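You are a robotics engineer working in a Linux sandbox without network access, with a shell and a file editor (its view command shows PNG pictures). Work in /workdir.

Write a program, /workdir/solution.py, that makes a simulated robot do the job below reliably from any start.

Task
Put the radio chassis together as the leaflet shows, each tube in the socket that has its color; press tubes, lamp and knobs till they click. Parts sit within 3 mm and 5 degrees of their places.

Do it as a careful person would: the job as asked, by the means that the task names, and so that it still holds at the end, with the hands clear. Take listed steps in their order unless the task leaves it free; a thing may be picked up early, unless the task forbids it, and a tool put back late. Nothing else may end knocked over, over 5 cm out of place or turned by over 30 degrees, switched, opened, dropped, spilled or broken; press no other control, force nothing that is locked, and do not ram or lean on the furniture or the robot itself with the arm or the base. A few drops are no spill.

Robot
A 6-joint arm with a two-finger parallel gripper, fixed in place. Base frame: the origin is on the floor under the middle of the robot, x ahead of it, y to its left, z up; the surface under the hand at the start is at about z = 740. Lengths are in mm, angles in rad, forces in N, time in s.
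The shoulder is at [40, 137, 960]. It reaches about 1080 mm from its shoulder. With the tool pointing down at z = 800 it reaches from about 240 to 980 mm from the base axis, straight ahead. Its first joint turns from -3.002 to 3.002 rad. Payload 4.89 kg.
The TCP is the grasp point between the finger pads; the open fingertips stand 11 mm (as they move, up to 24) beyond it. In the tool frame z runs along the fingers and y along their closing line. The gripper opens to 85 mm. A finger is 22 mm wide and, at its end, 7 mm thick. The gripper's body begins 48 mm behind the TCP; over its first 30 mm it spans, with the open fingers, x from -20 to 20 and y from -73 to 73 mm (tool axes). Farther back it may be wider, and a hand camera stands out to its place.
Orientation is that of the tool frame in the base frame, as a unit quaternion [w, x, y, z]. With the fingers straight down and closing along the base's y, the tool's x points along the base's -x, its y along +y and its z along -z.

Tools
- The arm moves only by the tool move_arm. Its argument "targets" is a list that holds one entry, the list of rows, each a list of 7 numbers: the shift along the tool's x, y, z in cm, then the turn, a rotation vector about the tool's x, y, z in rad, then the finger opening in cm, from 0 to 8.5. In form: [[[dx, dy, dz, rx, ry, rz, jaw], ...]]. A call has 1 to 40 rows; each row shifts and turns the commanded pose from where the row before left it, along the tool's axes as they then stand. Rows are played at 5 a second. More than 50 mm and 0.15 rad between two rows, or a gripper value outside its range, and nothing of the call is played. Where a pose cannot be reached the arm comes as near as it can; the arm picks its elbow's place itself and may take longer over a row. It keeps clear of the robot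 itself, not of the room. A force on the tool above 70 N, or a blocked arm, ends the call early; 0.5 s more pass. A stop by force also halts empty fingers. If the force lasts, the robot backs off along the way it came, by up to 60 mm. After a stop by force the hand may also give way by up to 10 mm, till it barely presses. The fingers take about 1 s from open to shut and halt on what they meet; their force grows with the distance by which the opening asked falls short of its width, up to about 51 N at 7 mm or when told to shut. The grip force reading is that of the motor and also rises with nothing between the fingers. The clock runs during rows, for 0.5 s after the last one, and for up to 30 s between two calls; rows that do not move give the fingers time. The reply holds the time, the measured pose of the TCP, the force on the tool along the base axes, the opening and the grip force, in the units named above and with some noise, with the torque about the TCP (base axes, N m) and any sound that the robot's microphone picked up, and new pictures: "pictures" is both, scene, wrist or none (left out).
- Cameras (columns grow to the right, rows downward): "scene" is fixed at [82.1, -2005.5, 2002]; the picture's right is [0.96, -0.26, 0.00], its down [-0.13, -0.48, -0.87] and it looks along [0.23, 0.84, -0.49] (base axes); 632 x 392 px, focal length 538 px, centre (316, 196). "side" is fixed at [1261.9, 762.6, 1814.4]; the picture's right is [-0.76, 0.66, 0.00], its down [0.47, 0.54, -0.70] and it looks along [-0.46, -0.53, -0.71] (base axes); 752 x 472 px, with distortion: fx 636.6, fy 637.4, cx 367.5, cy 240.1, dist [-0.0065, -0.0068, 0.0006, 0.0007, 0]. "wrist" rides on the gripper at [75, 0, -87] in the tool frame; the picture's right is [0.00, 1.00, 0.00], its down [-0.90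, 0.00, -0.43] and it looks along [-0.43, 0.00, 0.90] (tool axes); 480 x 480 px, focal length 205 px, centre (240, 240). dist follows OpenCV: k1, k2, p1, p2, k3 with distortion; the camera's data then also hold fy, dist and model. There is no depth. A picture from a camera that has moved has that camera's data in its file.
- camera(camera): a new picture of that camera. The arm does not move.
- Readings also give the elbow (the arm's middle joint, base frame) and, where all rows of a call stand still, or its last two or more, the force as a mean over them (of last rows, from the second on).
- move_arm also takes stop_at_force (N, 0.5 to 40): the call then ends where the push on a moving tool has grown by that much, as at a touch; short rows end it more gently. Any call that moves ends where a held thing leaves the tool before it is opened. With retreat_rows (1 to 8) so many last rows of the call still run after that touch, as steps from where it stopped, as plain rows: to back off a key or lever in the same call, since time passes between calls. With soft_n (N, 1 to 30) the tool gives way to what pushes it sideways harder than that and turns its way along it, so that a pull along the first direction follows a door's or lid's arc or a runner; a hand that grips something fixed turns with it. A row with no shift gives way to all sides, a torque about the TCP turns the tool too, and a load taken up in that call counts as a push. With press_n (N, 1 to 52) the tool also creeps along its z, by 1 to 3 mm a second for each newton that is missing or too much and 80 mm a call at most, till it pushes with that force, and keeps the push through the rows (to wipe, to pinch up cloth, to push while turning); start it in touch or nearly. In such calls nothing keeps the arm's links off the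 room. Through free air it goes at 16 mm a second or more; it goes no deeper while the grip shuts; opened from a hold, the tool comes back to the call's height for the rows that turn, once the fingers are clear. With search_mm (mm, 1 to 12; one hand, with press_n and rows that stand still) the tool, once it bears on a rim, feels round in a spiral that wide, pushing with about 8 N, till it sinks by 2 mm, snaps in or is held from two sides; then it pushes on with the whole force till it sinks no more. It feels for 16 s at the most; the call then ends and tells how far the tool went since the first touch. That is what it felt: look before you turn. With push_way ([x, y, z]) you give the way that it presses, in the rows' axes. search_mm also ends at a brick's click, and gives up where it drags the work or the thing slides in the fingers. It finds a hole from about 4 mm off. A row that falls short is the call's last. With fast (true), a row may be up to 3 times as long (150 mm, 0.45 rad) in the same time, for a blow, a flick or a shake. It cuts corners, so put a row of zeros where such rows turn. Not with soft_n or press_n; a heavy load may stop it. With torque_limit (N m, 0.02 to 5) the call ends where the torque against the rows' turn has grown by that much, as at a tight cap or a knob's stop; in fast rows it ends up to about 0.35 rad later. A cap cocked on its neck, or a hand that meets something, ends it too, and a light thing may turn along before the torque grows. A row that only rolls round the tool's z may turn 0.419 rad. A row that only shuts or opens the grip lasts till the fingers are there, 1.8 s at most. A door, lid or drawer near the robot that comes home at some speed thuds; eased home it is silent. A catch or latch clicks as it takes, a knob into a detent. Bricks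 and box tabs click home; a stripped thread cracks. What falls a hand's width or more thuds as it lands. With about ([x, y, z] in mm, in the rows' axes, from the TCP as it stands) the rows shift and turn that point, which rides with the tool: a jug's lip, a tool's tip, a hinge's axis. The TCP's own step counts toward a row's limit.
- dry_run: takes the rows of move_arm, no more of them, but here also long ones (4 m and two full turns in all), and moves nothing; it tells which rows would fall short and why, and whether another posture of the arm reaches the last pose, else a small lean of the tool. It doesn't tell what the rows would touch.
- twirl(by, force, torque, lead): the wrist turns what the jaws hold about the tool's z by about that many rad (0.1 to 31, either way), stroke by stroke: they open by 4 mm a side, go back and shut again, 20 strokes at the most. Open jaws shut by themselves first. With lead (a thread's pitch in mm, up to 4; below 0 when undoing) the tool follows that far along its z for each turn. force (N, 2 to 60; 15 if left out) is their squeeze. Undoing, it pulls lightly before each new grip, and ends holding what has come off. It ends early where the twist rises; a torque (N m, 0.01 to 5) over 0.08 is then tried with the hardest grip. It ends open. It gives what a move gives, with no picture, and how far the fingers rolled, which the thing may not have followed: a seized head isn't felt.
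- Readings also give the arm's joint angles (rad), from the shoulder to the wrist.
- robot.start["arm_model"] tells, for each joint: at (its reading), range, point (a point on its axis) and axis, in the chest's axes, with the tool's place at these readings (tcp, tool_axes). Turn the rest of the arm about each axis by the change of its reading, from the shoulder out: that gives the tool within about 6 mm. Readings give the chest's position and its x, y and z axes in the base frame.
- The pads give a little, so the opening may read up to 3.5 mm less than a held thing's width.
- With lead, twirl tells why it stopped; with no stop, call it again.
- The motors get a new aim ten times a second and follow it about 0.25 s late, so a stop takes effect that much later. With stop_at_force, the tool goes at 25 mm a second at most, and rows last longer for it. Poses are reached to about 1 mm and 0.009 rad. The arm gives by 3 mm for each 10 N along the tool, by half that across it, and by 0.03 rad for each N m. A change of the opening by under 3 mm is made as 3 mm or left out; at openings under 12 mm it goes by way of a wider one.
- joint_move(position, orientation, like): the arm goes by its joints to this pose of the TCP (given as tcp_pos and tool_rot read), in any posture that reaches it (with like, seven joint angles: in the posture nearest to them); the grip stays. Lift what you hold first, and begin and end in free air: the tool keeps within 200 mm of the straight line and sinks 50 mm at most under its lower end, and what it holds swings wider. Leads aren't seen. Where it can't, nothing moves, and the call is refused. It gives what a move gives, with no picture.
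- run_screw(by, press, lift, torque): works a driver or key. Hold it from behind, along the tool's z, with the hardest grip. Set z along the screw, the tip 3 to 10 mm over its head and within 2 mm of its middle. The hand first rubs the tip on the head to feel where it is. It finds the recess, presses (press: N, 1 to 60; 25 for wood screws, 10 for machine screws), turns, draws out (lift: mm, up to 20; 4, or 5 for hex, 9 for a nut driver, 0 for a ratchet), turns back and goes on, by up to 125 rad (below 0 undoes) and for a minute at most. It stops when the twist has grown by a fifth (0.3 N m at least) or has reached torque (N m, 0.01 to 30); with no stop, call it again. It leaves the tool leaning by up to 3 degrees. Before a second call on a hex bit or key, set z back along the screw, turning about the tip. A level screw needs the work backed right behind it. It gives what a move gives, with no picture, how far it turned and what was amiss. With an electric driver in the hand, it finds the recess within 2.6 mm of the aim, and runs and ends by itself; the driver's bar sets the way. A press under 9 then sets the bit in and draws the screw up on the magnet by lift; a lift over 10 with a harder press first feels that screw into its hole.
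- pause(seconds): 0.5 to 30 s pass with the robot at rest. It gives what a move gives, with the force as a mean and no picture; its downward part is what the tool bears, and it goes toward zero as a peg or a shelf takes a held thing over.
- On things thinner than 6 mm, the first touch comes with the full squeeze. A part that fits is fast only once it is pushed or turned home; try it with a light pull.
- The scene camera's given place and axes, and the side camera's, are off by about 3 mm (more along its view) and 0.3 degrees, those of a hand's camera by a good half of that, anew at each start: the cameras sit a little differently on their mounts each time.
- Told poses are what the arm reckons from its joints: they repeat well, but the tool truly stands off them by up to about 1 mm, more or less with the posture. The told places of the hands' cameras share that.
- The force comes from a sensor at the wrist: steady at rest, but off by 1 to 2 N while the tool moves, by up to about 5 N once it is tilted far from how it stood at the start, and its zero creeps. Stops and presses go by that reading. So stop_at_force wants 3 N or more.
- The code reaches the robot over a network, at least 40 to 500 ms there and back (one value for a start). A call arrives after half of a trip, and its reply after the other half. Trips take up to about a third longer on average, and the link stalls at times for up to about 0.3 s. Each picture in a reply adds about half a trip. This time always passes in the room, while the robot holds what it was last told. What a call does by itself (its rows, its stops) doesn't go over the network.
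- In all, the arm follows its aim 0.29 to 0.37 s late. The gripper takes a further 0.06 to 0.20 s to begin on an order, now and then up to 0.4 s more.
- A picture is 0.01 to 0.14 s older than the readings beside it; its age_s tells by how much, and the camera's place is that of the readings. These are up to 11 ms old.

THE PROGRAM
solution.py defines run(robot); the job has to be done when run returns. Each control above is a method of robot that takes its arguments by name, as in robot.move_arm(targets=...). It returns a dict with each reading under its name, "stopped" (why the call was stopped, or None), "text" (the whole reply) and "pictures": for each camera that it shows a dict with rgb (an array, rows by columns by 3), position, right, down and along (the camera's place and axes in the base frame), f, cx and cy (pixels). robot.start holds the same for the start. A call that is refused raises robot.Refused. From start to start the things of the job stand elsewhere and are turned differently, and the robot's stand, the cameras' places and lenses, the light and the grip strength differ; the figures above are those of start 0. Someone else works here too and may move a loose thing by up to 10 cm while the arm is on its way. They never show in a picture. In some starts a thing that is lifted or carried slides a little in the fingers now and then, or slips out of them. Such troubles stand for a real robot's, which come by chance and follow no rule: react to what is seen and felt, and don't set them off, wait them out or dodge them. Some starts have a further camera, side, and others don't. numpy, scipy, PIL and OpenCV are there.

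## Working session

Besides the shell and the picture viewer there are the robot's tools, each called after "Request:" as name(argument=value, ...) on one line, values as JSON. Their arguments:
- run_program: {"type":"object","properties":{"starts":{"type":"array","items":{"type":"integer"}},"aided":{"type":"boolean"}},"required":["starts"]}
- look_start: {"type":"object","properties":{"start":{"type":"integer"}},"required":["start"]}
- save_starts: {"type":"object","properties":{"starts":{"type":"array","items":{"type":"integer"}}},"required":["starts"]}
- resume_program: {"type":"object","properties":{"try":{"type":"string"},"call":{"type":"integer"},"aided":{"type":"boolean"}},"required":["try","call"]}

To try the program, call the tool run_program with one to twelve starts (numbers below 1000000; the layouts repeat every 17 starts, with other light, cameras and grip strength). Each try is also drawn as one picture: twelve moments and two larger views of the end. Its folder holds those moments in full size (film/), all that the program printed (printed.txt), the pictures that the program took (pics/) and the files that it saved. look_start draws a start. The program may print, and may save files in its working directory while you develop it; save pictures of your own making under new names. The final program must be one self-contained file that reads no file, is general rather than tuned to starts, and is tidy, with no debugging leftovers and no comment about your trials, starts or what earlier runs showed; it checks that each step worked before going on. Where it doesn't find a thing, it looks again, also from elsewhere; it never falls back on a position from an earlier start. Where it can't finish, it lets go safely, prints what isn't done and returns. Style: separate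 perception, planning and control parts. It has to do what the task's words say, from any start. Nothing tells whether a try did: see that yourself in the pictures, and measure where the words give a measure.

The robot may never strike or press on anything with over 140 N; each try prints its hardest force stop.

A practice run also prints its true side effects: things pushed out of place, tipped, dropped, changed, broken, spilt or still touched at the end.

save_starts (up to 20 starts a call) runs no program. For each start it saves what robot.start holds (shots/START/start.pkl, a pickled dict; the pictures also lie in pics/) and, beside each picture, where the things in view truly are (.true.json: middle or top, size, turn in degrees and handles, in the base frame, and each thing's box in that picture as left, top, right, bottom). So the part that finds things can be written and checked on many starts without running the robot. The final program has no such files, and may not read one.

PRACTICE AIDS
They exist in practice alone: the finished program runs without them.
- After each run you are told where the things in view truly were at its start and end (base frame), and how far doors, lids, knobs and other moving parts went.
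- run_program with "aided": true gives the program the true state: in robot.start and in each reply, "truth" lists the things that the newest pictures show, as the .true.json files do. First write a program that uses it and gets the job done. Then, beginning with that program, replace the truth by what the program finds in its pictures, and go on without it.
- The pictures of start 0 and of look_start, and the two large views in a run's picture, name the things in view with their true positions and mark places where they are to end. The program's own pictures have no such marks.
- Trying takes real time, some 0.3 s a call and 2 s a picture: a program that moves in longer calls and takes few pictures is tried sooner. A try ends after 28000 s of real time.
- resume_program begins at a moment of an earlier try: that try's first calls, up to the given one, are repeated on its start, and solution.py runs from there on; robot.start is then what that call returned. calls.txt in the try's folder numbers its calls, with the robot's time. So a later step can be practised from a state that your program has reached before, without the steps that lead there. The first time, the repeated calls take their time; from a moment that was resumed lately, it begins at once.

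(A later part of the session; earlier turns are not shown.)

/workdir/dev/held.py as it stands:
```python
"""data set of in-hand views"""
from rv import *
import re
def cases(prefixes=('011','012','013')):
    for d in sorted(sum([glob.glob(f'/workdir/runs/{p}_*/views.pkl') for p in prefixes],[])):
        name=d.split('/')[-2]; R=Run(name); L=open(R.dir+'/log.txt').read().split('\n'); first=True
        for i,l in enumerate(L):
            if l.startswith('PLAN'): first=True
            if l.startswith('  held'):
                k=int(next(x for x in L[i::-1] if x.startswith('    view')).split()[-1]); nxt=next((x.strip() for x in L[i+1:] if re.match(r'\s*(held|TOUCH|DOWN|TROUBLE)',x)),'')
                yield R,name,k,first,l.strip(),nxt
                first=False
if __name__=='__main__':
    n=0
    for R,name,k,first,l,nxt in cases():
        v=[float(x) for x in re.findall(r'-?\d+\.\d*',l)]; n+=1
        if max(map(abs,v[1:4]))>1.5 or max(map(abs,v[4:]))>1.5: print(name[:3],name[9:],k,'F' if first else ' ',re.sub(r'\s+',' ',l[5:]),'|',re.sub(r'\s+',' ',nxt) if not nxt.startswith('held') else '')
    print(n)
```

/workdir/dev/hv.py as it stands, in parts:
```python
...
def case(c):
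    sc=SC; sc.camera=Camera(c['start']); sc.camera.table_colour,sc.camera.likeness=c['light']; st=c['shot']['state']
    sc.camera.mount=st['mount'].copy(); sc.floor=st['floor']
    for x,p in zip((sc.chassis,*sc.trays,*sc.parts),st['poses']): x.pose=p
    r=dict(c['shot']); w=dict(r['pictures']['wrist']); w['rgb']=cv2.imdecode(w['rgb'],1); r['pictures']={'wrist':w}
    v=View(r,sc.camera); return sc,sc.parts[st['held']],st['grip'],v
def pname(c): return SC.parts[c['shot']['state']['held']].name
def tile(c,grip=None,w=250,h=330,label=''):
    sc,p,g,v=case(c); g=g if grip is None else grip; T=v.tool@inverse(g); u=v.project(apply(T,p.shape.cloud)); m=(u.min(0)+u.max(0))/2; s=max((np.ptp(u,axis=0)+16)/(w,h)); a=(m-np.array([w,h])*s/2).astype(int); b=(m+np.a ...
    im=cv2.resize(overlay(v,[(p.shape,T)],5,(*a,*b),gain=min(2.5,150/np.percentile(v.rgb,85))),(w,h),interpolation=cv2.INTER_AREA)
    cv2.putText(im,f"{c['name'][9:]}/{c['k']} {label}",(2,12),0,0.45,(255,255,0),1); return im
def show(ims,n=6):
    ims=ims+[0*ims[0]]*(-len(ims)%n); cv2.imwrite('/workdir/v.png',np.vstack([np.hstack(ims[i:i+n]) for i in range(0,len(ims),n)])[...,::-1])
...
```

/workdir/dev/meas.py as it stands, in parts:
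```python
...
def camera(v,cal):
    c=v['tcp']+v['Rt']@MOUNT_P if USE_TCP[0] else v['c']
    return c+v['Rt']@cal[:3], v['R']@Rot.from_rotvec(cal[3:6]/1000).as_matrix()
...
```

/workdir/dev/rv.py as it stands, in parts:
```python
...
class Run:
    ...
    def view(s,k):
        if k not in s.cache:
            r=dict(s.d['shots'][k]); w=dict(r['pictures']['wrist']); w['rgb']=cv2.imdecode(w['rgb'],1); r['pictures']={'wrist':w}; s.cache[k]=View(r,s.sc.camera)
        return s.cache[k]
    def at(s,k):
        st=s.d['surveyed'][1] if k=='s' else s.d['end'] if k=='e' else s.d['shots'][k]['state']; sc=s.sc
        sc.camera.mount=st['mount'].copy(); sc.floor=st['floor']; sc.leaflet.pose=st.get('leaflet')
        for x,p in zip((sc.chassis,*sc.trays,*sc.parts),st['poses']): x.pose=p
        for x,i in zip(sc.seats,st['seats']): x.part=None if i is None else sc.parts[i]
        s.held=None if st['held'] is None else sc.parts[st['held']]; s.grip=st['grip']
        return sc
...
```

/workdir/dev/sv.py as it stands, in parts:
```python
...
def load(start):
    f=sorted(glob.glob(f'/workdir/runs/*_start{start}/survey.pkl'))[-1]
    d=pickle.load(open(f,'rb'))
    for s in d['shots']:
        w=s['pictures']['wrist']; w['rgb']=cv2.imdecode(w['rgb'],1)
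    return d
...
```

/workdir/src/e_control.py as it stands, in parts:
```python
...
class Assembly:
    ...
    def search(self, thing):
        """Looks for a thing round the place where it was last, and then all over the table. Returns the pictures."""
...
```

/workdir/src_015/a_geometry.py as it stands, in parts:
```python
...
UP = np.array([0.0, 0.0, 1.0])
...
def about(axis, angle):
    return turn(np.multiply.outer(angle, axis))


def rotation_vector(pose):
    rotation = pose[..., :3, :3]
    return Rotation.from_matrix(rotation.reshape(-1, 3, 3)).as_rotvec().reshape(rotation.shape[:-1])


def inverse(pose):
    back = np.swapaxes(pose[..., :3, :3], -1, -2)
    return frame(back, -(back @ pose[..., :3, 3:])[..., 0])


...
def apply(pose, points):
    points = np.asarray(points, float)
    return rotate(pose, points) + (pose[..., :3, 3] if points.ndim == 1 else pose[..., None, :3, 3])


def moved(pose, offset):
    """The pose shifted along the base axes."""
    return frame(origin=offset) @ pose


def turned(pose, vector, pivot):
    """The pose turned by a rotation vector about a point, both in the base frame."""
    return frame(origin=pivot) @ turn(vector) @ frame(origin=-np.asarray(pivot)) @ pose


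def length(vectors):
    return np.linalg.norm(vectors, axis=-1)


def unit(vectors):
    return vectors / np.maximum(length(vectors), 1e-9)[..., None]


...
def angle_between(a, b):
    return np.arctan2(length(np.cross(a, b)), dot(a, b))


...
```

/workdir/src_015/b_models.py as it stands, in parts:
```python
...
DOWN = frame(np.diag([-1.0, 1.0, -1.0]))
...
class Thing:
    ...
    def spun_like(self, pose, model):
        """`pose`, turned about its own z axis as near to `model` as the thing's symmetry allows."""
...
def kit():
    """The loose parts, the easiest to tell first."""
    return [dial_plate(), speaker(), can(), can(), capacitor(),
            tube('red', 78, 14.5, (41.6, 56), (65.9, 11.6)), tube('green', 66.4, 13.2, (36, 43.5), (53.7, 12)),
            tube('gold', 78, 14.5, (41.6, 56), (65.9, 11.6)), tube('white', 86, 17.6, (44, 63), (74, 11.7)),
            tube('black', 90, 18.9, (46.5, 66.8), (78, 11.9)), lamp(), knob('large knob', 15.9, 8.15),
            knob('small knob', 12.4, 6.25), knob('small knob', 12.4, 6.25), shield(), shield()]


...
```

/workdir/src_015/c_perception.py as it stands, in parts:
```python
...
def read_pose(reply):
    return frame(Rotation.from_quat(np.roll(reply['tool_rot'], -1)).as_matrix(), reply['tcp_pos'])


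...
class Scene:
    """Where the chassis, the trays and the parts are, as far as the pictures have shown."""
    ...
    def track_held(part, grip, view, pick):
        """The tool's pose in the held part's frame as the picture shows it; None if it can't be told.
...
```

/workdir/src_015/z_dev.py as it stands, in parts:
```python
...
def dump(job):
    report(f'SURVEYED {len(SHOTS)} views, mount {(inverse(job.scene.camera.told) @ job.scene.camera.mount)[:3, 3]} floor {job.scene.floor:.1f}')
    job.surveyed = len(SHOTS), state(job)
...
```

View /workdir/v.png

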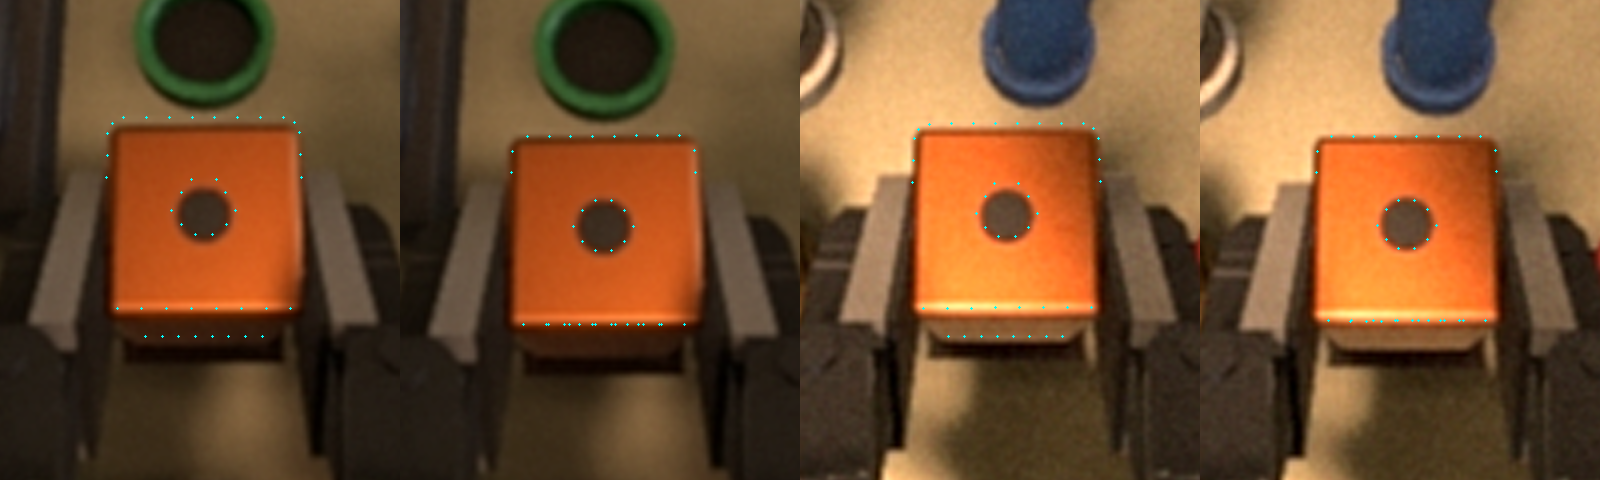

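```bash
cd /workdir/dev && cat > t50.py <<'E'
import glob,re,sys
for d in sorted(glob.glob('/workdir/runs/01[3-5]_*')):
    L=open(d+'/log.txt').read().split('\n'); plan=''
    for i,l in enumerate(L):
        if l.startswith('PLAN'): plan=re.search(r'lean (\S+ \S+)',l)[1]; first=True
        if l.startswith('    view'): k=l.split()[1]
        if l.startswith('  held'):
            v=[float(x) for x in re.findall(r'-?\d+\.\d*',l)]
            nxt=[re.sub(r'\s+',' ',x.strip()) for x in L[i+1:i+60] if re.match(r'\s*(TOUCH|DOWN|TROUBLE|FELT|SEATED|PLAN)',x)]
            nxt=nxt[:next((j for j,x in enumerate(nxt) if x.startswith('PLAN')),9)]
            nxt=[x.split()[0]+x[x.index('['):x.index(']')+1] if x[:4] in('TOUC','DOWN','FELT') else 'OK' if x[:4]=='SEAT' else x[-24:] for x in nxt]
            if max(map(abs,v[1:4]))>1.5 or max(map(abs,v[4:]))>1.5: print(d[-3:],k,'F' if first else ' ',plan,re.sub(r'\s+',' ',l[7:]),'|',' '.join(nxt))
            first=False
E
python t50.py
```

```text
207 44 F 1>0 stage coil can 0.68 n83 foot [ 0.1 -0. 0.9] deg [-0. 1.9 -0.2] | DOWN[0.44 0.66 0.83]
207 59 F 39>45 seat white tube 0.68 n85 foot [-0.2 0.1 -0.4] deg [-0.1 2.1 0.1] | TOUCH[-0.47 0. 1.21] OK
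207 90 F 41>45 seat lamp 0.76 n46 foot [-2.6 0. 0.7] deg [-0. -7.5 0. ] | TOUCH[-0.25 0.37 6.28] FELT[ 0.95 -0.13 0.08] OK
207 100 F 41>0 seat speaker 0.69 n63 foot [-2.6 -0.1 1.6] deg [-0. -1.6 -0.3] | TOUCH[-0.4 -0.27 28.33] FELT[ 1.4 4.23 23.53] TOUCH[ 0.66 -0.49 26.68] FELT[ 0.76 2.91 23.48] TOUCH[ 0.41 0.37 27.37] FELT[ 0.81 -4.53 24.47] eaker: it does not go in DOWN[-1.3 -0.7 -2.02]
207 101   41>0 seat speaker 0.80 n89 foot [ 4.9 -0. 1.1] deg [-0. 4.4 0.2] | TOUCH[ 0.66 -0.49 26.68] FELT[ 0.76 2.91 23.48] TOUCH[ 0.41 0.37 27.37] FELT[ 0.81 -4.53 24.47] eaker: it does not go in DOWN[-1.3 -0.7 -2.02]
207 103   41>0 seat speaker 0.70 n98 foot [ 4.7 0.1 -0.8] deg [-0.2 3.7 0.2] | TOUCH[ 0.41 0.37 27.37] FELT[ 0.81 -4.53 24.47] eaker: it does not go in DOWN[-1.3 -0.7 -2.02]
209 45 F 1>0 stage coil can 0.68 n84 foot [-0.4 -0. 0. ] deg [-0. 1.8 0. ] | DOWN[0.6 0.98 1.63]
209 50 F 59>30 seat coil can 0.64 n86 foot [-0.6 -0. -0.8] deg [-0. -2.7 -0. ] | TOUCH[-0.23 -0.08 0.71] OK
209 56 F 7>16 stage black tube 0.57 n54 foot [-1.3 -0. -0.3] deg [ 0. 2.3 -0.1] | DOWN[-0.48 0.12 0.08]
209 71 F 29>60 seat green tube 0.50 n69 foot [-0.5 -0.1 -1.6] deg [ 0. -2.9 0.1] | TOUCH[ 0.24 -0.97 4.54] FELT[-0.46 4.13 -0.06] OK
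209 97 F 43>45 seat lamp 0.72 n38 foot [ 0.5 -0. -1. ] deg [-0. -1.6 -0. ] | TOUCH[-0.59 -0.11 1.14] OK
212 33 F 0>0 seat capacitor 0.59 n60 foot [7.3 0.1 1. ] deg [-0.2 7.4 0. ] | TOUCH[-0.42 0.09 9.11] FELT[-1.42 1.39 -0.39] OK
212 34   0>0 seat capacitor 0.55 n60 foot [-6.3 -0.1 -0. ] deg [ 0.1 -7. 0. ] | TOUCH[-0.42 0.09 9.11] FELT[-1.42 1.39 -0.39] OK
212 40 F 0>0 seat coil can 0.56 n84 foot [ 7.5 0. -1.7] deg [-0.1 6.7 0.1] | TOUCH[-0.88 -0.35 4.82] FELT[-2.28 0.35 4.52] TOUCH[ 0.37 -0.92 13.41] FELT[-1.53 -0.02 4.41] TOUCH[-0.71 0.42 4.43] FELT[-4.01 -1.28 4.43] l can: it does not go in DOWN[-0.11 -0.53 5.16]
212 41   0>0 seat coil can 0.73 n78 foot [-5.1 -0.1 0.5] deg [ 0. -8.3 -0. ] | TOUCH[-0.88 -0.35 4.82] FELT[-2.28 0.35 4.52] TOUCH[ 0.37 -0.92 13.41] FELT[-1.53 -0.02 4.41] TOUCH[-0.71 0.42 4.43] FELT[-4.01 -1.28 4.43] l can: it does not go in DOWN[-0.11 -0.53 5.16]
212 48 F 0>0 seat coil can 0.59 n78 foot [ 0.7 0.1 -1.9] deg [-0.2 -1.3 -0. ] | TOUCH[-0.51 -0.51 1.95] OK
212 54 F 60>30 seat coil can 0.67 n62 foot [14. -0.1 -2.6] deg [-0.1 16. -0.1] | TOUCH[ 0.02 0.06 -1.28] oes not sit in its place
212 55   60>30 seat coil can 0.65 n61 foot [ 1.7 -0.2 -1.5] deg [-0. 6.1 -0.2] | TOUCH[ 0.02 0.06 -1.28] oes not sit in its place
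212 71 F 10>0 stage coil can 0.58 n63 foot [ 0.1 -0. -0.3] deg [ 0. -1.7 0.1] | DOWN[-0.06 0.19 -0.23]
212 76 F 59>30 seat coil can 0.61 n77 foot [-0.4 -0.1 -0.3] deg [-0. -2.5 -0.1] | TOUCH[-0.18 -0.32 0.33] OK
212 92 F 14>75 stage green tube 0.59 n74 foot [-0.3 -0.2 -0.8] deg [ 0. -2.4 0.1] | d too far in the fingers DOWN[-0.85 -0.63 0.52]
212 96 F 44>45 seat green tube 0.56 n44 foot [-0.4 0. -1.3] deg [-0.1 -2.5 -0.1] | TOUCH[-0.33 -0.3 2.22] OK
212 97   44>45 seat green tube 0.56 n47 foot [ 1.4 -0. 1. ] deg [0. 1.7 0. ] | TOUCH[-0.33 -0.3 2.22] OK
212 126 F 59>45 seat lamp 0.71 n47 foot [-2. -0. 0.8] deg [-0. -7.8 0. ] | TOUCH[0.98 0.33 0.65] OK
213 33 F 15>15 seat capacitor 0.62 n63 foot [ 5.8 0.1 10.3] deg [-0.1 3.8 0. ] | TOUCH[-0.23 -0.34 -0.72] OK
213 34   15>15 seat capacitor 0.76 n65 foot [-1.2 0. 4.4] deg [-0. -3.2 0. ] | TOUCH[-0.23 -0.34 -0.72] OK
213 40 F 15>15 seat coil can 0.64 n77 foot [ 0.6 0.1 -1.2] deg [-0.3 -2. 0.1] | TOUCH[ 0. -0.41 0.79] OK
213 46 F 0>0 seat coil can 0.59 n84 foot [ 1.3 -0. -3.1] deg [ 0.1 -1.4 -0. ] | TOUCH[-0.63 0.15 2.73] OK
213 52 F 13>15 seat black tube 0.55 n83 foot [-3.7 -0.2 0.3] deg [ 0.2 -3.7 -0. ] | TOUCH[-0.17 0.48 4.77] FELT[-2.77 -1.02 0.77] OK
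213 67 F 58>30 seat green tube 0.52 n73 foot [ 0.5 0.1 -1. ] deg [-0.1 3.8 0. ] | TOUCH[-0.66 -0.06 5.66] FELT[ 0.74 -0.46 -0.14] OK
213 73 F 31>60 seat red tube 0.62 n75 foot [ 0.2 -0.1 -2. ] deg [ 0. -0.8 0. ] | TOUCH[-0.71 -0.14 1.67] OK
213 97 F 43>45 seat lamp 0.57 n38 foot [-0.3 -0. -1.2] deg [-0. -2.4 -0. ] | TOUCH[ 0.05 -0.03 8.03] FELT[1.15 0.27 1.53] OK
213 98   43>45 seat lamp 0.72 n35 foot [3.7 0. 0.7] deg [0. 8.4 0. ] | TOUCH[ 0.05 -0.03 8.03] FELT[1.15 0.27 1.53] OK
213 104 F 2>0 seat speaker 0.74 n86 foot [-1.7 0.1 0.7] deg [-0.1 -0.5 -0.2] | TOUCH[ 0.2 -0.27 -1.48] OK
308 53 F 0>0 seat capacitor 0.58 n33 foot [0.2 0. 2. ] deg [0. 0.7 0. ] | TOUCH[ 0.45 -0.02 -0.46] OK
308 73 F 29>60 seat white tube 0.53 n38 foot [-2.4 0. 0.5] deg [ 0. -1.8 0. ] | TOUCH[0.42 1.47 3.72] FELT[-0.38 2.27 -1.28] OK
308 83 F 19>75 stage red tube 0.49 n38 foot [-1.4 0. -0.8] deg [-0. -2.1 -0. ] | DOWN[ 0.48 -0.51 -1.77]
308 107 F 59>30 seat lamp 0.61 n23 foot [-2.5 -0. 1.2] deg [ 0. -5.8 -0. ] | TOUCH[ 0.42 -0.17 0.14] OK
309 33 F 0>0 seat capacitor 0.74 n34 foot [ 0.2 -0. 1.9] deg [0. 0.6 0. ] | TOUCH[ 0.37 0.48 -1.01] OK
309 49 F 59>30 seat coil can 0.82 n35 foot [-3. -0. 2.7] deg [-0. -4.2 0. ] | TOUCH[ 0.1 -0.16 -0.45] OK
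309 85 F 11>0 seat shield 0.50 n47 foot [ 0.6 -0. -0.3] deg [-0. 1.8 -0. ] | TOUCH[1.6 0.11 7.19] FELT[ 2.3 -0.09 -3.71] OK
309 90 F 43>45 seat lamp 0.65 n27 foot [ 0.9 -0. 0.9] deg [ 0. 5.6 -0. ] | TOUCH[-0.04 -0.03 -0.37] OK
309 100 F 41>0 seat speaker 0.67 n25 foot [ 1.8 -0. 3.5] deg [-0. 0.7 -0.1] | TOUCH[-0.03 1.28 -1.01] OK
309 111 F 19>0 seat small knob 0.83 n23 foot [ 0.4 -0. 2.4] deg [ 0. 0.2 -0. ] | TOUCH[ 0.77 -0.54 -1.39] OK
324 75 F 46>45 seat coil can 0.90 n30 foot [-1. 0. 10.5] deg [-0. 4.8 0. ] | TOUCH[ 0.57 0.07 -0.85] OK
324 83 F 1>0 stage coil can 0.76 n29 foot [ 0.7 0. -2.7] deg [ 0. 2.7 -0. ] | DOWN[ 0.1 -0.15 -0.76]
324 84   1>0 stage coil can 0.77 n30 foot [-1.5 -0. 2.6] deg [ 0. -1.7 -0. ] | DOWN[ 0.1 -0.15 -0.76]
324 98 F 32>60 stage coil can 0.80 n35 foot [-4. 0. 3.2] deg [-0. -1.3 0. ] | DOWN[-0.06 -0.77 -5.06]
324 103 F 0>0 seat coil can 0.66 n35 foot [-0. 0. 2.4] deg [-0. -1. 0.] | TOUCH[ 0.14 -0.11 -0.61] OK
324 116 F 21>16 stage black tube 0.55 n45 foot [-0.8 -0. 2. ] deg [-0. 2.6 0. ] | DOWN[ 0.25 -0.12 -0.88]
324 121 F 59>30 seat black tube 0.54 n42 foot [-4.7 -0. 4.3] deg [-0. -3.7 0. ] | TOUCH[ 0.38 -0.36 0.88] OK
324 213 F 57>30 seat gold tube 0.65 n41 foot [ 0.2 -0. -0.1] deg [ 0. 4.1 -0. ] | TOUCH[0.37 0.21 0.58] OK ere is no way to take it ere is no way to take it
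324 298 F 23>30 stage coil can 0.92 n27 foot [ 1.2 -0. -2.6] deg [ -0. -10.3 0. ] | DOWN[-0.07 0.17 1.36]
324 313 F 45>45 seat coil can 0.96 n30 foot [ 0.1 -0. 7.4] deg [-0. 4.7 0. ] | TOUCH[ 0.34 -0.22 1.33] oes not sit in its place
324 371 F 2>0 stage lamp 0.64 n27 foot [-1.2 0. 3.3] deg [-0. 0. 0.] | DOWN[-0.16 -0.06 -3.02]
324 384 F 44>45 seat lamp 0.65 n20 foot [ 3. -0. 0.5] deg [-0. 5.5 -0. ] | TOUCH[0.66 0.14 5.89] FELT[-0.74 0.14 -0.61] OK
324 424 F 29>50 stage speaker 0.75 n168 foot [ 5.5 -0. 14.5] deg [ 0. 12.3 -0. ] | e arm stopped on its way
329 45 F 15>15 seat capacitor 0.73 n38 foot [-1.1 -0. 2.2] deg [-0. 0.2 -0. ] | TOUCH[-0.2 -0.24 7.74] FELT[-2.8 -1.34 -1.66] OK
329 65 F 44>45 seat coil can 0.95 n30 foot [-0.6 0. 8.4] deg [ 0. 4.6 -0. ] | TOUCH[ 0.2 -0.72 0.67] oes not sit in its place
329 85 F 46>45 seat coil can 0.90 n30 foot [-7.6 -0. -0.1] deg [ 0. -5. -0.] | TOUCH[ 0.09 -0.13 -4.81] OK
329 86   46>45 seat coil can 0.89 n30 foot [ 2.8 -0. 13.3] deg [ 0. 9.6 -0. ] | TOUCH[ 0.09 -0.13 -4.81] OK
329 152 F 26>16 stage white tube 0.77 n25 foot [-0.3 -0. -0.4] deg [ 0. -2.4 -0. ] | DOWN[ 0.49 -0.15 -1.06]
329 175 F 44>45 seat green tube 0.53 n34 foot [-5.6 -0. -4.5] deg [ 0. -8. 0.] | TOUCH[0.58 0.03 3.86] FELT[ 3.48 -7.07 4.96]
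329 176   44>45 seat green tube 0.48 n27 foot [4.2 0. 5.2] deg [-0. 6.8 -0. ] | TOUCH[0.58 0.03 3.86] FELT[ 3.48 -7.07 4.96] oes not sit in its place
329 177   44>45 seat green tube 0.49 n29 foot [-2.8 -0. -2.2] deg [-0. -3.8 -0. ] | TOUCH[0.58 0.03 3.86] FELT[ 3.48 -7.07 4.96] oes not sit in its place
329 178   44>45 seat green tube 0.59 n22 foot [13.9 -0.1 10.8] deg [-0. 18.9 -0. ] | TOUCH[0.58 0.03 3.86] FELT[ 3.48 -7.07 4.96] oes not sit in its place
329 179   44>45 seat green tube 0.64 n22 foot [-2.7 -0. 0.3] deg [-0. -2. -0.] | TOUCH[0.58 0.03 3.86] FELT[ 3.48 -7.07 4.96] oes not sit in its place
329 194 F 25>60 stage coil can 0.76 n35 foot [-1.7 -0. 0.4] deg [-0. -1.5 -0. ] | DOWN[-0.04 0.38 -1.65]
329 250 F 43>45 seat gold tube 0.67 n27 foot [-3.9 0. -1.5] deg [ 0. -3.6 0. ] | TOUCH[-0.07 1.04 2.85] OK
329 251   43>45 seat gold tube 0.64 n28 foot [ 1.7 -0. 1.8] deg [0. 2.2 0. ] | TOUCH[-0.07 1.04 2.85] OK
329 421 F 57>0 seat lamp 0.62 n25 foot [-3.5 -0. 1.7] deg [ 0. -5.2 -0. ] | TOUCH[0.08 0.46 3.24] OK
329 448 F 4>0 stage small knob 0.91 n11 foot [-4.6 -0. 5.3] deg [-0. 0. 0.] | DOWN[ 0.33 -0.1 -6.08]
329 453 F 40>45 seat small knob 0.74 n21 foot [-1.8 0. 5.1] deg [0. 6.5 0. ] | TOUCH[-0.01 0.36 -3.89] oes not sit in its place
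329 454   40>45 seat small knob 0.80 n22 foot [-4.2 0. 7.8] deg [-0. 0.2 -0. ] | TOUCH[-0.01 0.36 -3.89] oes not sit in its place
329 482 F 0>0 stage small knob 0.93 n11 foot [-3.8 -0. 5.8] deg [-0. 0. 0.] | DOWN[ 0.07 -0.09 -5.96]
329 487 F 27>60 seat small knob 0.68 n22 foot [-1.8 0. -1.2] deg [-0. -5.4 -0. ] | TOUCH[-0.19 -0.21 -2.03] OK
329 501 F 46>45 seat small knob 0.60 n25 foot [-3.2 -0. 7.2] deg [-0. 5.8 -0. ] | TOUCH[ 0.65 0.6 -3.62] OK
329 502   46>45 seat small knob 0.74 n24 foot [-1.6 -0. 1.8] deg [-0. -0. -0.] | TOUCH[ 0.65 0.6 -3.62] OK
333 41 F 0>0 seat capacitor 0.74 n34 foot [ 0.3 -0.1 1.7] deg [0. 0.7 0. ] | TOUCH[-0.36 -0.24 -0.34] OK
333 166 F 22>14 stage green tube 0.62 n47 foot [-1.3 -0. 2.8] deg [-0. -3.7 0. ] | DOWN[ 0.54 -0.53 -1.51]
333 171 F 30>60 seat green tube 0.59 n46 foot [-1.7 -0. 2.3] deg [ 0. -4.3 -0. ] | TOUCH[0.31 0.86 5.23] FELT[-1.29 -1.34 1.33] OK
333 185 F 30>60 stage red tube 0.67 n45 foot [-1.8 -0. 2.6] deg [ 0. -3.9 -0. ] | DOWN[-0.35 0.5 0.13]
333 344 F 2>0 stage lamp 0.54 n22 foot [0.3 0. 3.6] deg [-0. -0.1 0. ] | DOWN[-0.22 0.18 -3.66]
333 382 F 0>0 seat dial plate 0.74 n56 foot [-0. -0.3 4.2] deg [-0. 0.3 -0.6] | TOUCH[-0.06 -0.19 0.52] OK
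337 184 F 6>0 stage coil can 0.75 n26 foot [-1.3 0. -2.9] deg [ 0. -3.8 -0. ] | DOWN[ 0.16 0.41 -0.05]
337 190 F 61>30 seat coil can 0.68 n35 foot [-0.6 -0. -0.8] deg [ 0. -1.6 -0. ] | TOUCH[0.18 0.16 0.08] OK
```

```bash
cd /workdir/dev && cat > t51.py <<'E'
from rv import *
r=Run('015_start329')
for k in (64,65,66,67,175,453):
    T=r.d['shots'][k]['truth']; sc=r.at(k); print(k,type(T),r.held and r.held.name, r.held and apply(r.view(k).tool@inverse(r.grip),r.held.shape.middle))
    if k==64: print(T if not isinstance(T,dict) else {a:str(b)[:600] for a,b in T.items()})
E
python t51.py | cut -c1-3000; grep -h "press_n" ../runs/015*/log.txt | sed 's/.*push_way//' | cut -c1-260 | sed 's/[0-9.]\+/N/g' | sort | uniq -c | sort -rn | head
```

```text
64 <class 'list'> None None
[{'name': 'radio chassis', 'centre': [896.0, -63.0, 785.0], 'size': [300.0, 180.0, 91.0], 'yaw': -90.0, 'tilt': 0, 'foot_top_z': [740.0, 831.0]}, {'name': 'tube shield', 'centre': [610.0, 361.0, 772.0], 'size': [41.0, 39.0, 58.0], 'yaw': 109.0, 'tilt': 10, 'foot_top_z': [740.0, 805.0]}, {'name': 'coil can', 'centre': [709.0, -64.0, 754.0], 'size': [28.0, 28.0, 60.0], 'yaw': 0.0, 'tilt': 90, 'foot_top_z': [740.0, 768.0]}, {'name': 'tube shield', 'centre': [-146.0, 391.0, 20.0], 'size': [41.0, 39.0, 58.0], 'yaw': 67.0, 'tilt': 90, 'foot_top_z': [-8.0, 48.0]}, {'name': 'coil can', 'centre': [793.0, -457.0, 776.0], 'size': [28.0, 28.0, 60.0], 'yaw': 26.0, 'tilt': 0, 'foot_top_z': [746.0, 806.0]}, {'name': 'filter capacitor', 'centre': [958.0, -14.0, 813.0], 'size': [21.0, 21.0, 66.0], 'yaw': 93.0, 'tilt': 0, 'foot_top_z': [780.0, 846.0]}, {'name': 'radio speaker', 'centre': [786.0, -297.0, 788.0], 'size': [82.0, 31.0, 84.0], 'yaw': -90.0, 'tilt': 2, 'foot_top_z': [745.0, 830.0]}, {'name': 'dial plate', 'centre':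 [710.0, -355.0, 760.0], 'size': [176.0, 50.0, 5.0], 'yaw': -90.0, 'tilt': 0, 'foot_top_z': [758.0, 763.0]}, {'name': 'gold radio tube', 'centre': [887.0, 330.0, 755.0], 'size': [29.0, 29.0, 78.0], 'yaw': -171.0, 'tilt': 88, 'foot_top_z': [733.0, 776.0]}, {'name': 'red radio tube', 'centre': [785.0, 313.0, 785.0], 'size': [29.0, 29.0, 78.0], 'yaw': -90.0, 'tilt': 0, 'foot_top_z': [746.0, 824.0]}, {'name': 'green radio tube', 'centre': [844.0, 254.0, 755.0], 'size': [27.0, 27.0, 66.0], 'yaw': 48.0, 'tilt': 97, 'foot_top_z': [732.0, 777.0]}, {'name': 'white radio tube', 'centre': [785.0, 235.0, 789.0], 'size': [35.0, 35.0, 86.0], 'yaw': -90.0, 'tilt': 0, 'foot_top_z': [746.0, 832.0]}, {'name': 'black radio tube', 'centre': [715.0, 313.0, 791.0], 'size': [38.0, 38.0, 90.0], 'yaw': -90.0, 'tilt': 0, 'foot_top_z': [746.0, 836.0]}, {'name': 'dial lamp', 'centre': [589.0, 272.0, 747.0], 'size': [14.0, 14.0, 30.0], 'yaw': 169.0, 'tilt': 90, 'foot_top_z': [738.0, 755.0]}, {'name': 'small radio knob', 'centre': [647.0, -231.0, 752.0], 'size': [25.0, 25.0, 18.0], 'yaw': -33.0, 'tilt': 20, 'foot_top_z': [738.0, 767.0]}, {'name': 'large tuning knob', 'centre': [631.0, -379.0, 755.0], 'size': [32.0, 32.0, 18.0], 'yaw': 176.0, 'tilt': 0, 'foot_top_z': [746.0, 764.0]}]
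65 <class 'list'> coil can [ 899.83 -125.81  834.08]
66 <class 'list'> coil can [ 900.12 -125.7   833.63]
67 <class 'list'> None None
175 <class 'list'> green tube [ 899.68 -185.64  839.3 ]
453 <class 'list'> small knob [ 832.36 -179.86  853.9 ]
      2  the tool went since the first touch: [-N, -N, N] stopped in row N: it sank and bears again, or is held from two sides; the commanded pose is now the measured one
      2  the tool went since the first touch: [-N, -N, -N] stopped in row N: it sank and bears again, or is held from two sides; the commanded pose is now the measured one
      1  the tool went since the first touch: [N, -N, N]
      1  the tool went since the first touch: [-N, N, -N] heard: snap stopped in row N: it sank and bears again, or is held from two sides; the commanded pose is now the measured one
      1  the tool went since the first touch: [-N, N, -N]
```

```bash
cd /workdir/dev && cat > mk_held2.py <<'E'
from held import *
NAME={'capacitor':'filter capacitor','coil can':'coil can','lamp':'dial lamp','shield':'tube shield','speaker':'radio speaker','dial plate':'dial plate','small knob':'small radio knob','large knob':'large tuning knob'}
out=[]
for R,name,k,first,l,nxt in cases(('015',)):
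    sc=R.at(k); sh=R.d['shots'][k]; p=R.held; v=R.view(k); T=v.tool@inverse(R.grip); m=apply(T,p.shape.middle)
    nm=NAME.get(p.name,p.name.replace(' tube',' radio tube')); t=[x for x in sh['truth'] if x['name']==nm and length(np.array(x['centre'])-m)<30]
    # pose of the tool at the pick: last view before with nothing held
    j=next(j for j in range(k,0,-1) if R.d['shots'][j]['state']['held'] is None); pick=read_pose(R.d['shots'][j])
    sh=dict(sh); sh.pop('truth')
    out.append(dict(name=name,k=k,first=first,log=l,nxt=nxt,shot=sh,start=R.start,light=(R.sc.camera.table_colour,R.sc.camera.likeness),truth=t[0] if t else None,pick=pick))
    if first:
        side=unit(np.cross(v.tool[:3,1],UP)); tl=np.degrees(angle_between(T[:3,2],UP)); lean=np.degrees(np.arctan2(-v.tool[2,0],-v.tool[2,2]))
        if t:
            d=np.array(t[0]['centre'])-m; e=np.array([d@side,d@v.tool[:3,1],d[2]])
            if abs(e).max()>1.6 or abs(t[0]['tilt']-tl)>1.6: print(name[9:],k,p.name,f'lean {lean:.0f} true move {e.round(1)} tilt {tl:.0f}>{t[0]["tilt"]} yaw {t[0]["yaw"]} |',re.sub(r'\s+',' ',l[l.index(' 0.'):]))
        else: print(name[9:],k,p.name,'no truth')
pickle.dump(out,open('held2.pkl','wb')); print(len(out),sum(c['first'] for c in out))
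E
python mk_held2.py
```

```text
324 41 capacitor lean 0 true move [-1.  -0.1 -2.6] tilt 0>0 yaw 84.0 |  0.64 n33 foot [0.2 0. 0.2] deg [ 0. -0.1 0. ]
324 75 coil can lean -45 true move [-1.  -0.5 -1.6] tilt 0>1 yaw 175.0 |  0.90 n30 foot [-1. 0. 10.5] deg [-0. 4.8 0. ]
324 103 coil can lean 0 true move [-1.2  0.9 -4.4] tilt 0>0 yaw 175.0 |  0.66 n35 foot [-0. 0. 2.4] deg [-0. -1. 0.]
324 121 black tube lean 30 true move [ 2.5  0.7 -2.6] tilt 0>3 yaw -102.0 |  0.54 n42 foot [-4.7 -0. 4.3] deg [-0. -3.7 0. ]
324 135 white tube lean -14 true move [-0.3 -0.6 -1.9] tilt 89>89 yaw -179.0 |  0.66 n56 foot [-0.1 0. -0. ] deg [-0. 0.1 0. ]
324 139 white tube lean 30 true move [ 0.8 -0.3 -1.8] tilt 0>1 yaw -57.0 |  0.72 n43 foot [-0.3 0. 0.9] deg [-0. 1.5 0. ]
324 153 green tube lean 30 true move [ 0.6  0.4 -1.1] tilt 0>2 yaw 78.0 |  0.54 n40 foot [-0.6 -0. -0.7] deg [-0. -0.4 0. ]
324 213 gold tube lean 30 true move [ 1.3  0.1 -0.6] tilt 0>3 yaw -122.0 |  0.65 n41 foot [ 0.2 -0. -0.1] deg [ 0. 4.1 -0. ]
324 298 coil can lean -30 true move [ 0.7  0.2 -1.2] tilt 90>92 yaw 0.0 |  0.92 n27 foot [ 1.2 -0. -2.6] deg [ -0. -10.3 0. ]
324 371 lamp lean 0 true move [-0.4  0.8 -1.4] tilt 90>92 yaw 91.0 |  0.64 n27 foot [-1.2 0. 3.3] deg [-0. 0. 0.]
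329 45 capacitor lean -15 true move [-0.6  0.4 -1.8] tilt 0>0 yaw 92.0 |  0.73 n38 foot [-1.1 -0. 2.2] deg [-0. 0.2 -0. ]
329 152 white tube lean -16 true move [-0.8 -0.4 -1.3] tilt 89>91 yaw 0.0 |  0.77 n25 foot [-0.3 -0. -0.4] deg [ 0. -2.4 -0. ]
329 163 green tube lean -75 true move [-0.4  0.3 -0.6] tilt 0>2 yaw -124.0 |  0.62 n36 foot [-1.4 -0. 0.9] deg [ 0. -0.6 0. ]
329 421 lamp lean -0 true move [-0.4 -0.4  0.3] tilt 0>3 yaw 72.0 |  0.62 n25 foot [-3.5 -0. 1.7] deg [ 0. -5.2 -0. ]
329 448 small knob no truth
329 453 small knob no truth
329 482 small knob no truth
329 487 small knob no truth
333 41 capacitor lean 0 true move [-0.1 -0.7 -2.2] tilt 0>0 yaw -18.0 |  0.74 n34 foot [ 0.3 -0.1 1.7] deg [0. 0.7 0. ]
333 67 coil can lean 15 true move [-0.4 -0.6 -2.1] tilt 0>0 yaw -86.0 |  0.70 n34 foot [-0. -0. 0.1] deg [-0. -0.1 0. ]
333 166 green tube lean -14 true move [-0.5  0.  -0.2] tilt 89>87 yaw 29.0 |  0.62 n47 foot [-1.3 -0. 2.8] deg [-0. -3.7 0. ]
333 207 gold tube lean 0 true move [ 0.2 -0.7 -2.3] tilt 89>89 yaw -1.0 |  0.68 n53 foot [ 0. -0. 1.4] deg [-0. 0. 0.]
333 339 shield lean 30 true move [ 1.2 -0.9  0.5] tilt 0>180 yaw -56.0 |  0.62 n59 foot [-1.4 -0. 0.6] deg [-0. 0.9 0. ]
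333 344 lamp lean -0 true move [-1.8 -0.8 -1.1] tilt 90>89 yaw 55.0 |  0.54 n22 foot [0.3 0. 3.6] deg [-0. -0.1 0. ]
333 382 dial plate lean 0 true move [-1.  -0.1 -4.4] tilt 0>0 yaw -86.0 |  0.74 n56 foot [-0. -0.3 4.2] deg [-0. 0.3 -0.6]
333 437 small knob no truth
337 184 coil can lean -0 true move [-0.4  0.5  2.4] tilt 90>91 yaw -175.0 |  0.75 n26 foot [-1.3 0. -2.9] deg [ 0. -3.8 -0. ]
337 289 small knob no truth
337 293 small knob no truth
337 318 large knob lean -0 true move [-1.7 -0.5  1. ] tilt 180>180 yaw 109.0 |  0.75 n28 foot [ 0. 0. -0.] deg [ 0. 0. -0.]
337 334 small knob lean -15 true move [-0.2 -0.1  1.3] tilt 90>92 yaw 119.0 |  0.67 n28 foot [ 0.1 0. -1. ] deg [ 0. 0.3 -0. ]
337 338 small knob lean 30 true move [-1.   0.5 -0.2] tilt 0>2 yaw -11.0 |  0.78 n26 foot [-0.2 0. -0.6] deg [ 0. -0.3 -0. ]
337 347 large knob lean 30 true move [-0.7 -0.1 -0.2] tilt 0>2 yaw -145.0 |  0.72 n35 foot [0.1 0. 0. ] deg [-0. 0. 0.]
130 96
```

```bash
cd /workdir/dev && cat > t52.py <<'E'
"""in-hand estimator test on both sets: t52.py [names] [v]"""
from hv import *
import hv
D2=pickle.load(open('/workdir/dev/held2.pkl','rb'))
REAL={('213',52),('205',52),('102',74),('102',112),('207',90),('212',126),('213',33),('209',56),('205',38),('205',93),('213',97),('209',97),('102',89),('102',139)}
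CASES=[c for c in D if c['first'] and (c['name'][9:],c['k']) not in REAL and 'old' not in c]+[c for c in D2 if c['first']]
def err(p,v,a,b):
    A,B=v.tool@inverse(a),v.tool@inverse(b); B=p.spun_like(B,A)
    low=apply(A,p.shape.cloud); low=p.shape.cloud[np.argmin(low[:,2]+0.01*length(low-low.mean(0)))]
    R=v.tool[:3,:3]; side=unit(np.cross(R[:,1],UP)); d=apply(B,low*(0,0,1))-apply(A,low*(0,0,1))
    return np.array([d@side,d[2],np.degrees(rotation_vector(B@inverse(A))@R[:,1])])
def test(f,names=None,verbose=False,kinds=(0,1,1,2),half=None,**kw):
    res={}
    for n,c in enumerate(CASES):
        nm=pname(c)
        if names and not any(a in nm for a in names) or half is not None and n%2!=half: continue
        sc,p,g,v=case(c); key='tube' if 'tube' in nm else nm.split()[-1]; T=v.tool@inverse(g); ref=g
        if c.get('truth'):
            d=np.array(c['truth']['centre'])-apply(T,p.shape.middle); d-=v.tool[:3,1]*(d@v.tool[:3,1]); ref=inverse(moved(T,0.7*d))@v.tool
        sl=np.arctan2(-v.tool[2,0],-v.tool[2,2]); pick=c.get('pick',v.tool@about(Y,sl+np.sign(sl)*(np.pi/2-abs(sl))) if abs(sl)>0.4 else v.tool); sp=np.arctan2(-pick[2,0],-pick[2,2])
        rng=np.random.default_rng(n)
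        for i,kind in enumerate(kinds):
            s,a=rng.uniform(3,min(14,0.4*p.shape.radius+1)),rng.normal(0,0.15); down=(v.tool@about(Y,sl+rng.uniform()**2*(sp-sl)))[:3,2]
            prior=moved(turned(T,a*(kind==2)*v.tool[:3,1],apply(v.tool,(0,0,10))),-s*down*(kind==1))
            out=f(p,inverse(prior)@v.tool,v,pick,**kw)
            e=err(p,v,ref,out) if out is not None else np.full(3,99.)
            res.setdefault((key,kind),[]).append(e)
            if verbose and kind in verbose and (abs(e)>(3,3.3,5)).any(): print('   ',c['name'][9:],c['k'],nm,kind,f'lean {np.degrees(sl):.0f} slide {s*(kind==1):.1f} rot {np.degrees(a*(kind==2)):.0f}',e)
    tot={}
    for key in sorted({k for k,_ in res}):
        t=f'{key:10}'
        for kind in sorted(set(kinds)):
            E=np.array(res[key,kind]); bad=(abs(E)>(3,3.3,5)).any(1); t+=f' | {bad.sum():2}/{len(E):3} sd {np.sqrt((E[~bad]**2).mean(0)).round(1)}'; tot[kind]=tot.get(kind,0)+np.array([bad.sum(),len(E)])
        print(t)
    print('total',{k:tuple(map(int,v)) for k,v in tot.items()},flush=True)
if __name__=='__main__':
    t=time.time(); test(Scene.track_held,sys.argv[1].split(',') if len(sys.argv)>1 and sys.argv[1]!='all' else None,verbose=(0,)); print(time.time()-t)
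E
OMP_NUM_THREADS=1 timeout 560 python t52.py
```

```text
    324 75 coil can 0 lean -45 slide 0.0 rot -0 [-5.9  -7.03  4.83]
    324 98 coil can 0 lean -60 slide 0.0 rot 0 [-0.8  -4.22 -1.3 ]
    324 121 black tube 0 lean 30 slide 0.0 rot -0 [ 4.11  0.43 -3.43]
    324 298 coil can 0 lean -30 slide 0.0 rot 0 [  0.51  -4.12 -10.26]
    324 313 coil can 0 lean -45 slide 0.0 rot 0 [-5.73 -4.76  4.7 ]
    324 371 lamp 0 lean 0 slide 0.0 rot 0 [ 2.34 -3.52 -0.  ]
    324 384 lamp 0 lean -45 slide 0.0 rot 0 [-1.65  1.95  5.5 ]
    324 424 speaker 0 lean -50 slide 0.0 rot 0 [-13.7   -4.24  12.3 ]
    329 65 coil can 0 lean -45 slide 0.0 rot 0 [-6.01 -5.59  4.63]
    329 85 coil can 0 lean -45 slide 0.0 rot 0 [ 5.26 -5.47 -4.98]
    329 175 green tube 0 lean -45 slide 0.0 rot 0 [ 7.62 -1.3  -7.96]
    329 250 gold tube 0 lean -45 slide 0.0 rot 0 [ 3.95 -2.06 -3.61]
    329 421 lamp 0 lean -0 slide 0.0 rot -0 [ 3.8  -1.93 -5.25]
    329 448 small knob 0 lean 0 slide 0.0 rot -0 [ 4.64 -5.26  0.  ]
    329 453 small knob 0 lean -45 slide 0.0 rot 0 [-1.96 -8.72 -0.01]
    329 482 small knob 0 lean 0 slide 0.0 rot -0 [ 3.81 -5.75  0.  ]
    329 487 small knob 0 lean -60 slide 0.0 rot 0 [ 1.94 -0.86 -5.31]
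    329 501 small knob 0 lean -45 slide 0.0 rot -0 [-0.91 -9.9  -5.78]
    333 171 green tube 0 lean 60 slide 0.0 rot -0 [ 3.22  0.81 -4.3 ]
can        |  6/ 33 sd [0.7 0.8 1.5] | 11/ 66 sd [0.7 0.7 1.7] |  5/ 33 sd [0.8 0.9 1.7]
capacitor  |  0/ 12 sd [0.4 0.8 0.4] |  1/ 24 sd [0.5 1.  0.5] |  0/ 12 sd [0.5 1.  0.5]
knob       |  5/ 38 sd [0.4 0.4 0.3] |  9/ 76 sd [0.7 0.9 0.6] |  5/ 38 sd [0.6 0.7 1.9]
lamp       |  3/  7 sd [0.5 1.4 0.2] |  7/ 14 sd [0.6 0.9 0.4] |  3/  7 sd [0.6 1.5 0.9]
plate      |  0/  8 sd [0.4 0.5 0.2] |  0/ 16 sd [0.4 0.5 0.5] |  0/  8 sd [0.4 0.7 0.8]
shield     |  0/ 18 sd [0.3 0.4 0.3] |  0/ 36 sd [0.4 0.5 0.8] |  0/ 18 sd [0.5 0.5 0.5]
speaker    |  1/ 15 sd [0.5 0.4 0.6] |  3/ 30 sd [0.9 0.6 1.1] |  1/ 15 sd [0.7 0.5 0.8]
tube       |  4/ 62 sd [0.9 0.6 1.4] | 19/124 sd [0.9 0.9 1.6] |  5/ 62 sd [0.9 0.6 1.4]
total {0: (19, 193), 1: (50, 386), 2: (19, 193)}
376.2657115459442
```

```bash
cd /workdir/dev && cat > t53.py <<'E'
from t52 import *
want=[('324',424),('329',448),('329',453),('329',501),('329',175),('324',371),('324',298),('324',98),('324',121)]
ims=[]
for w in want:
    c=next(c for c in CASES if (c['name'][9:],c['k'])==w); sc,p,g,v=case(c); out=sc.track_held(p,g,v,c['pick'])
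    ims+=[tile(c,None,260,300,'prior'),tile(c,out,260,300,'fit')]
show(ims,6)
E
python t53.py
```

```text
(no output)
```

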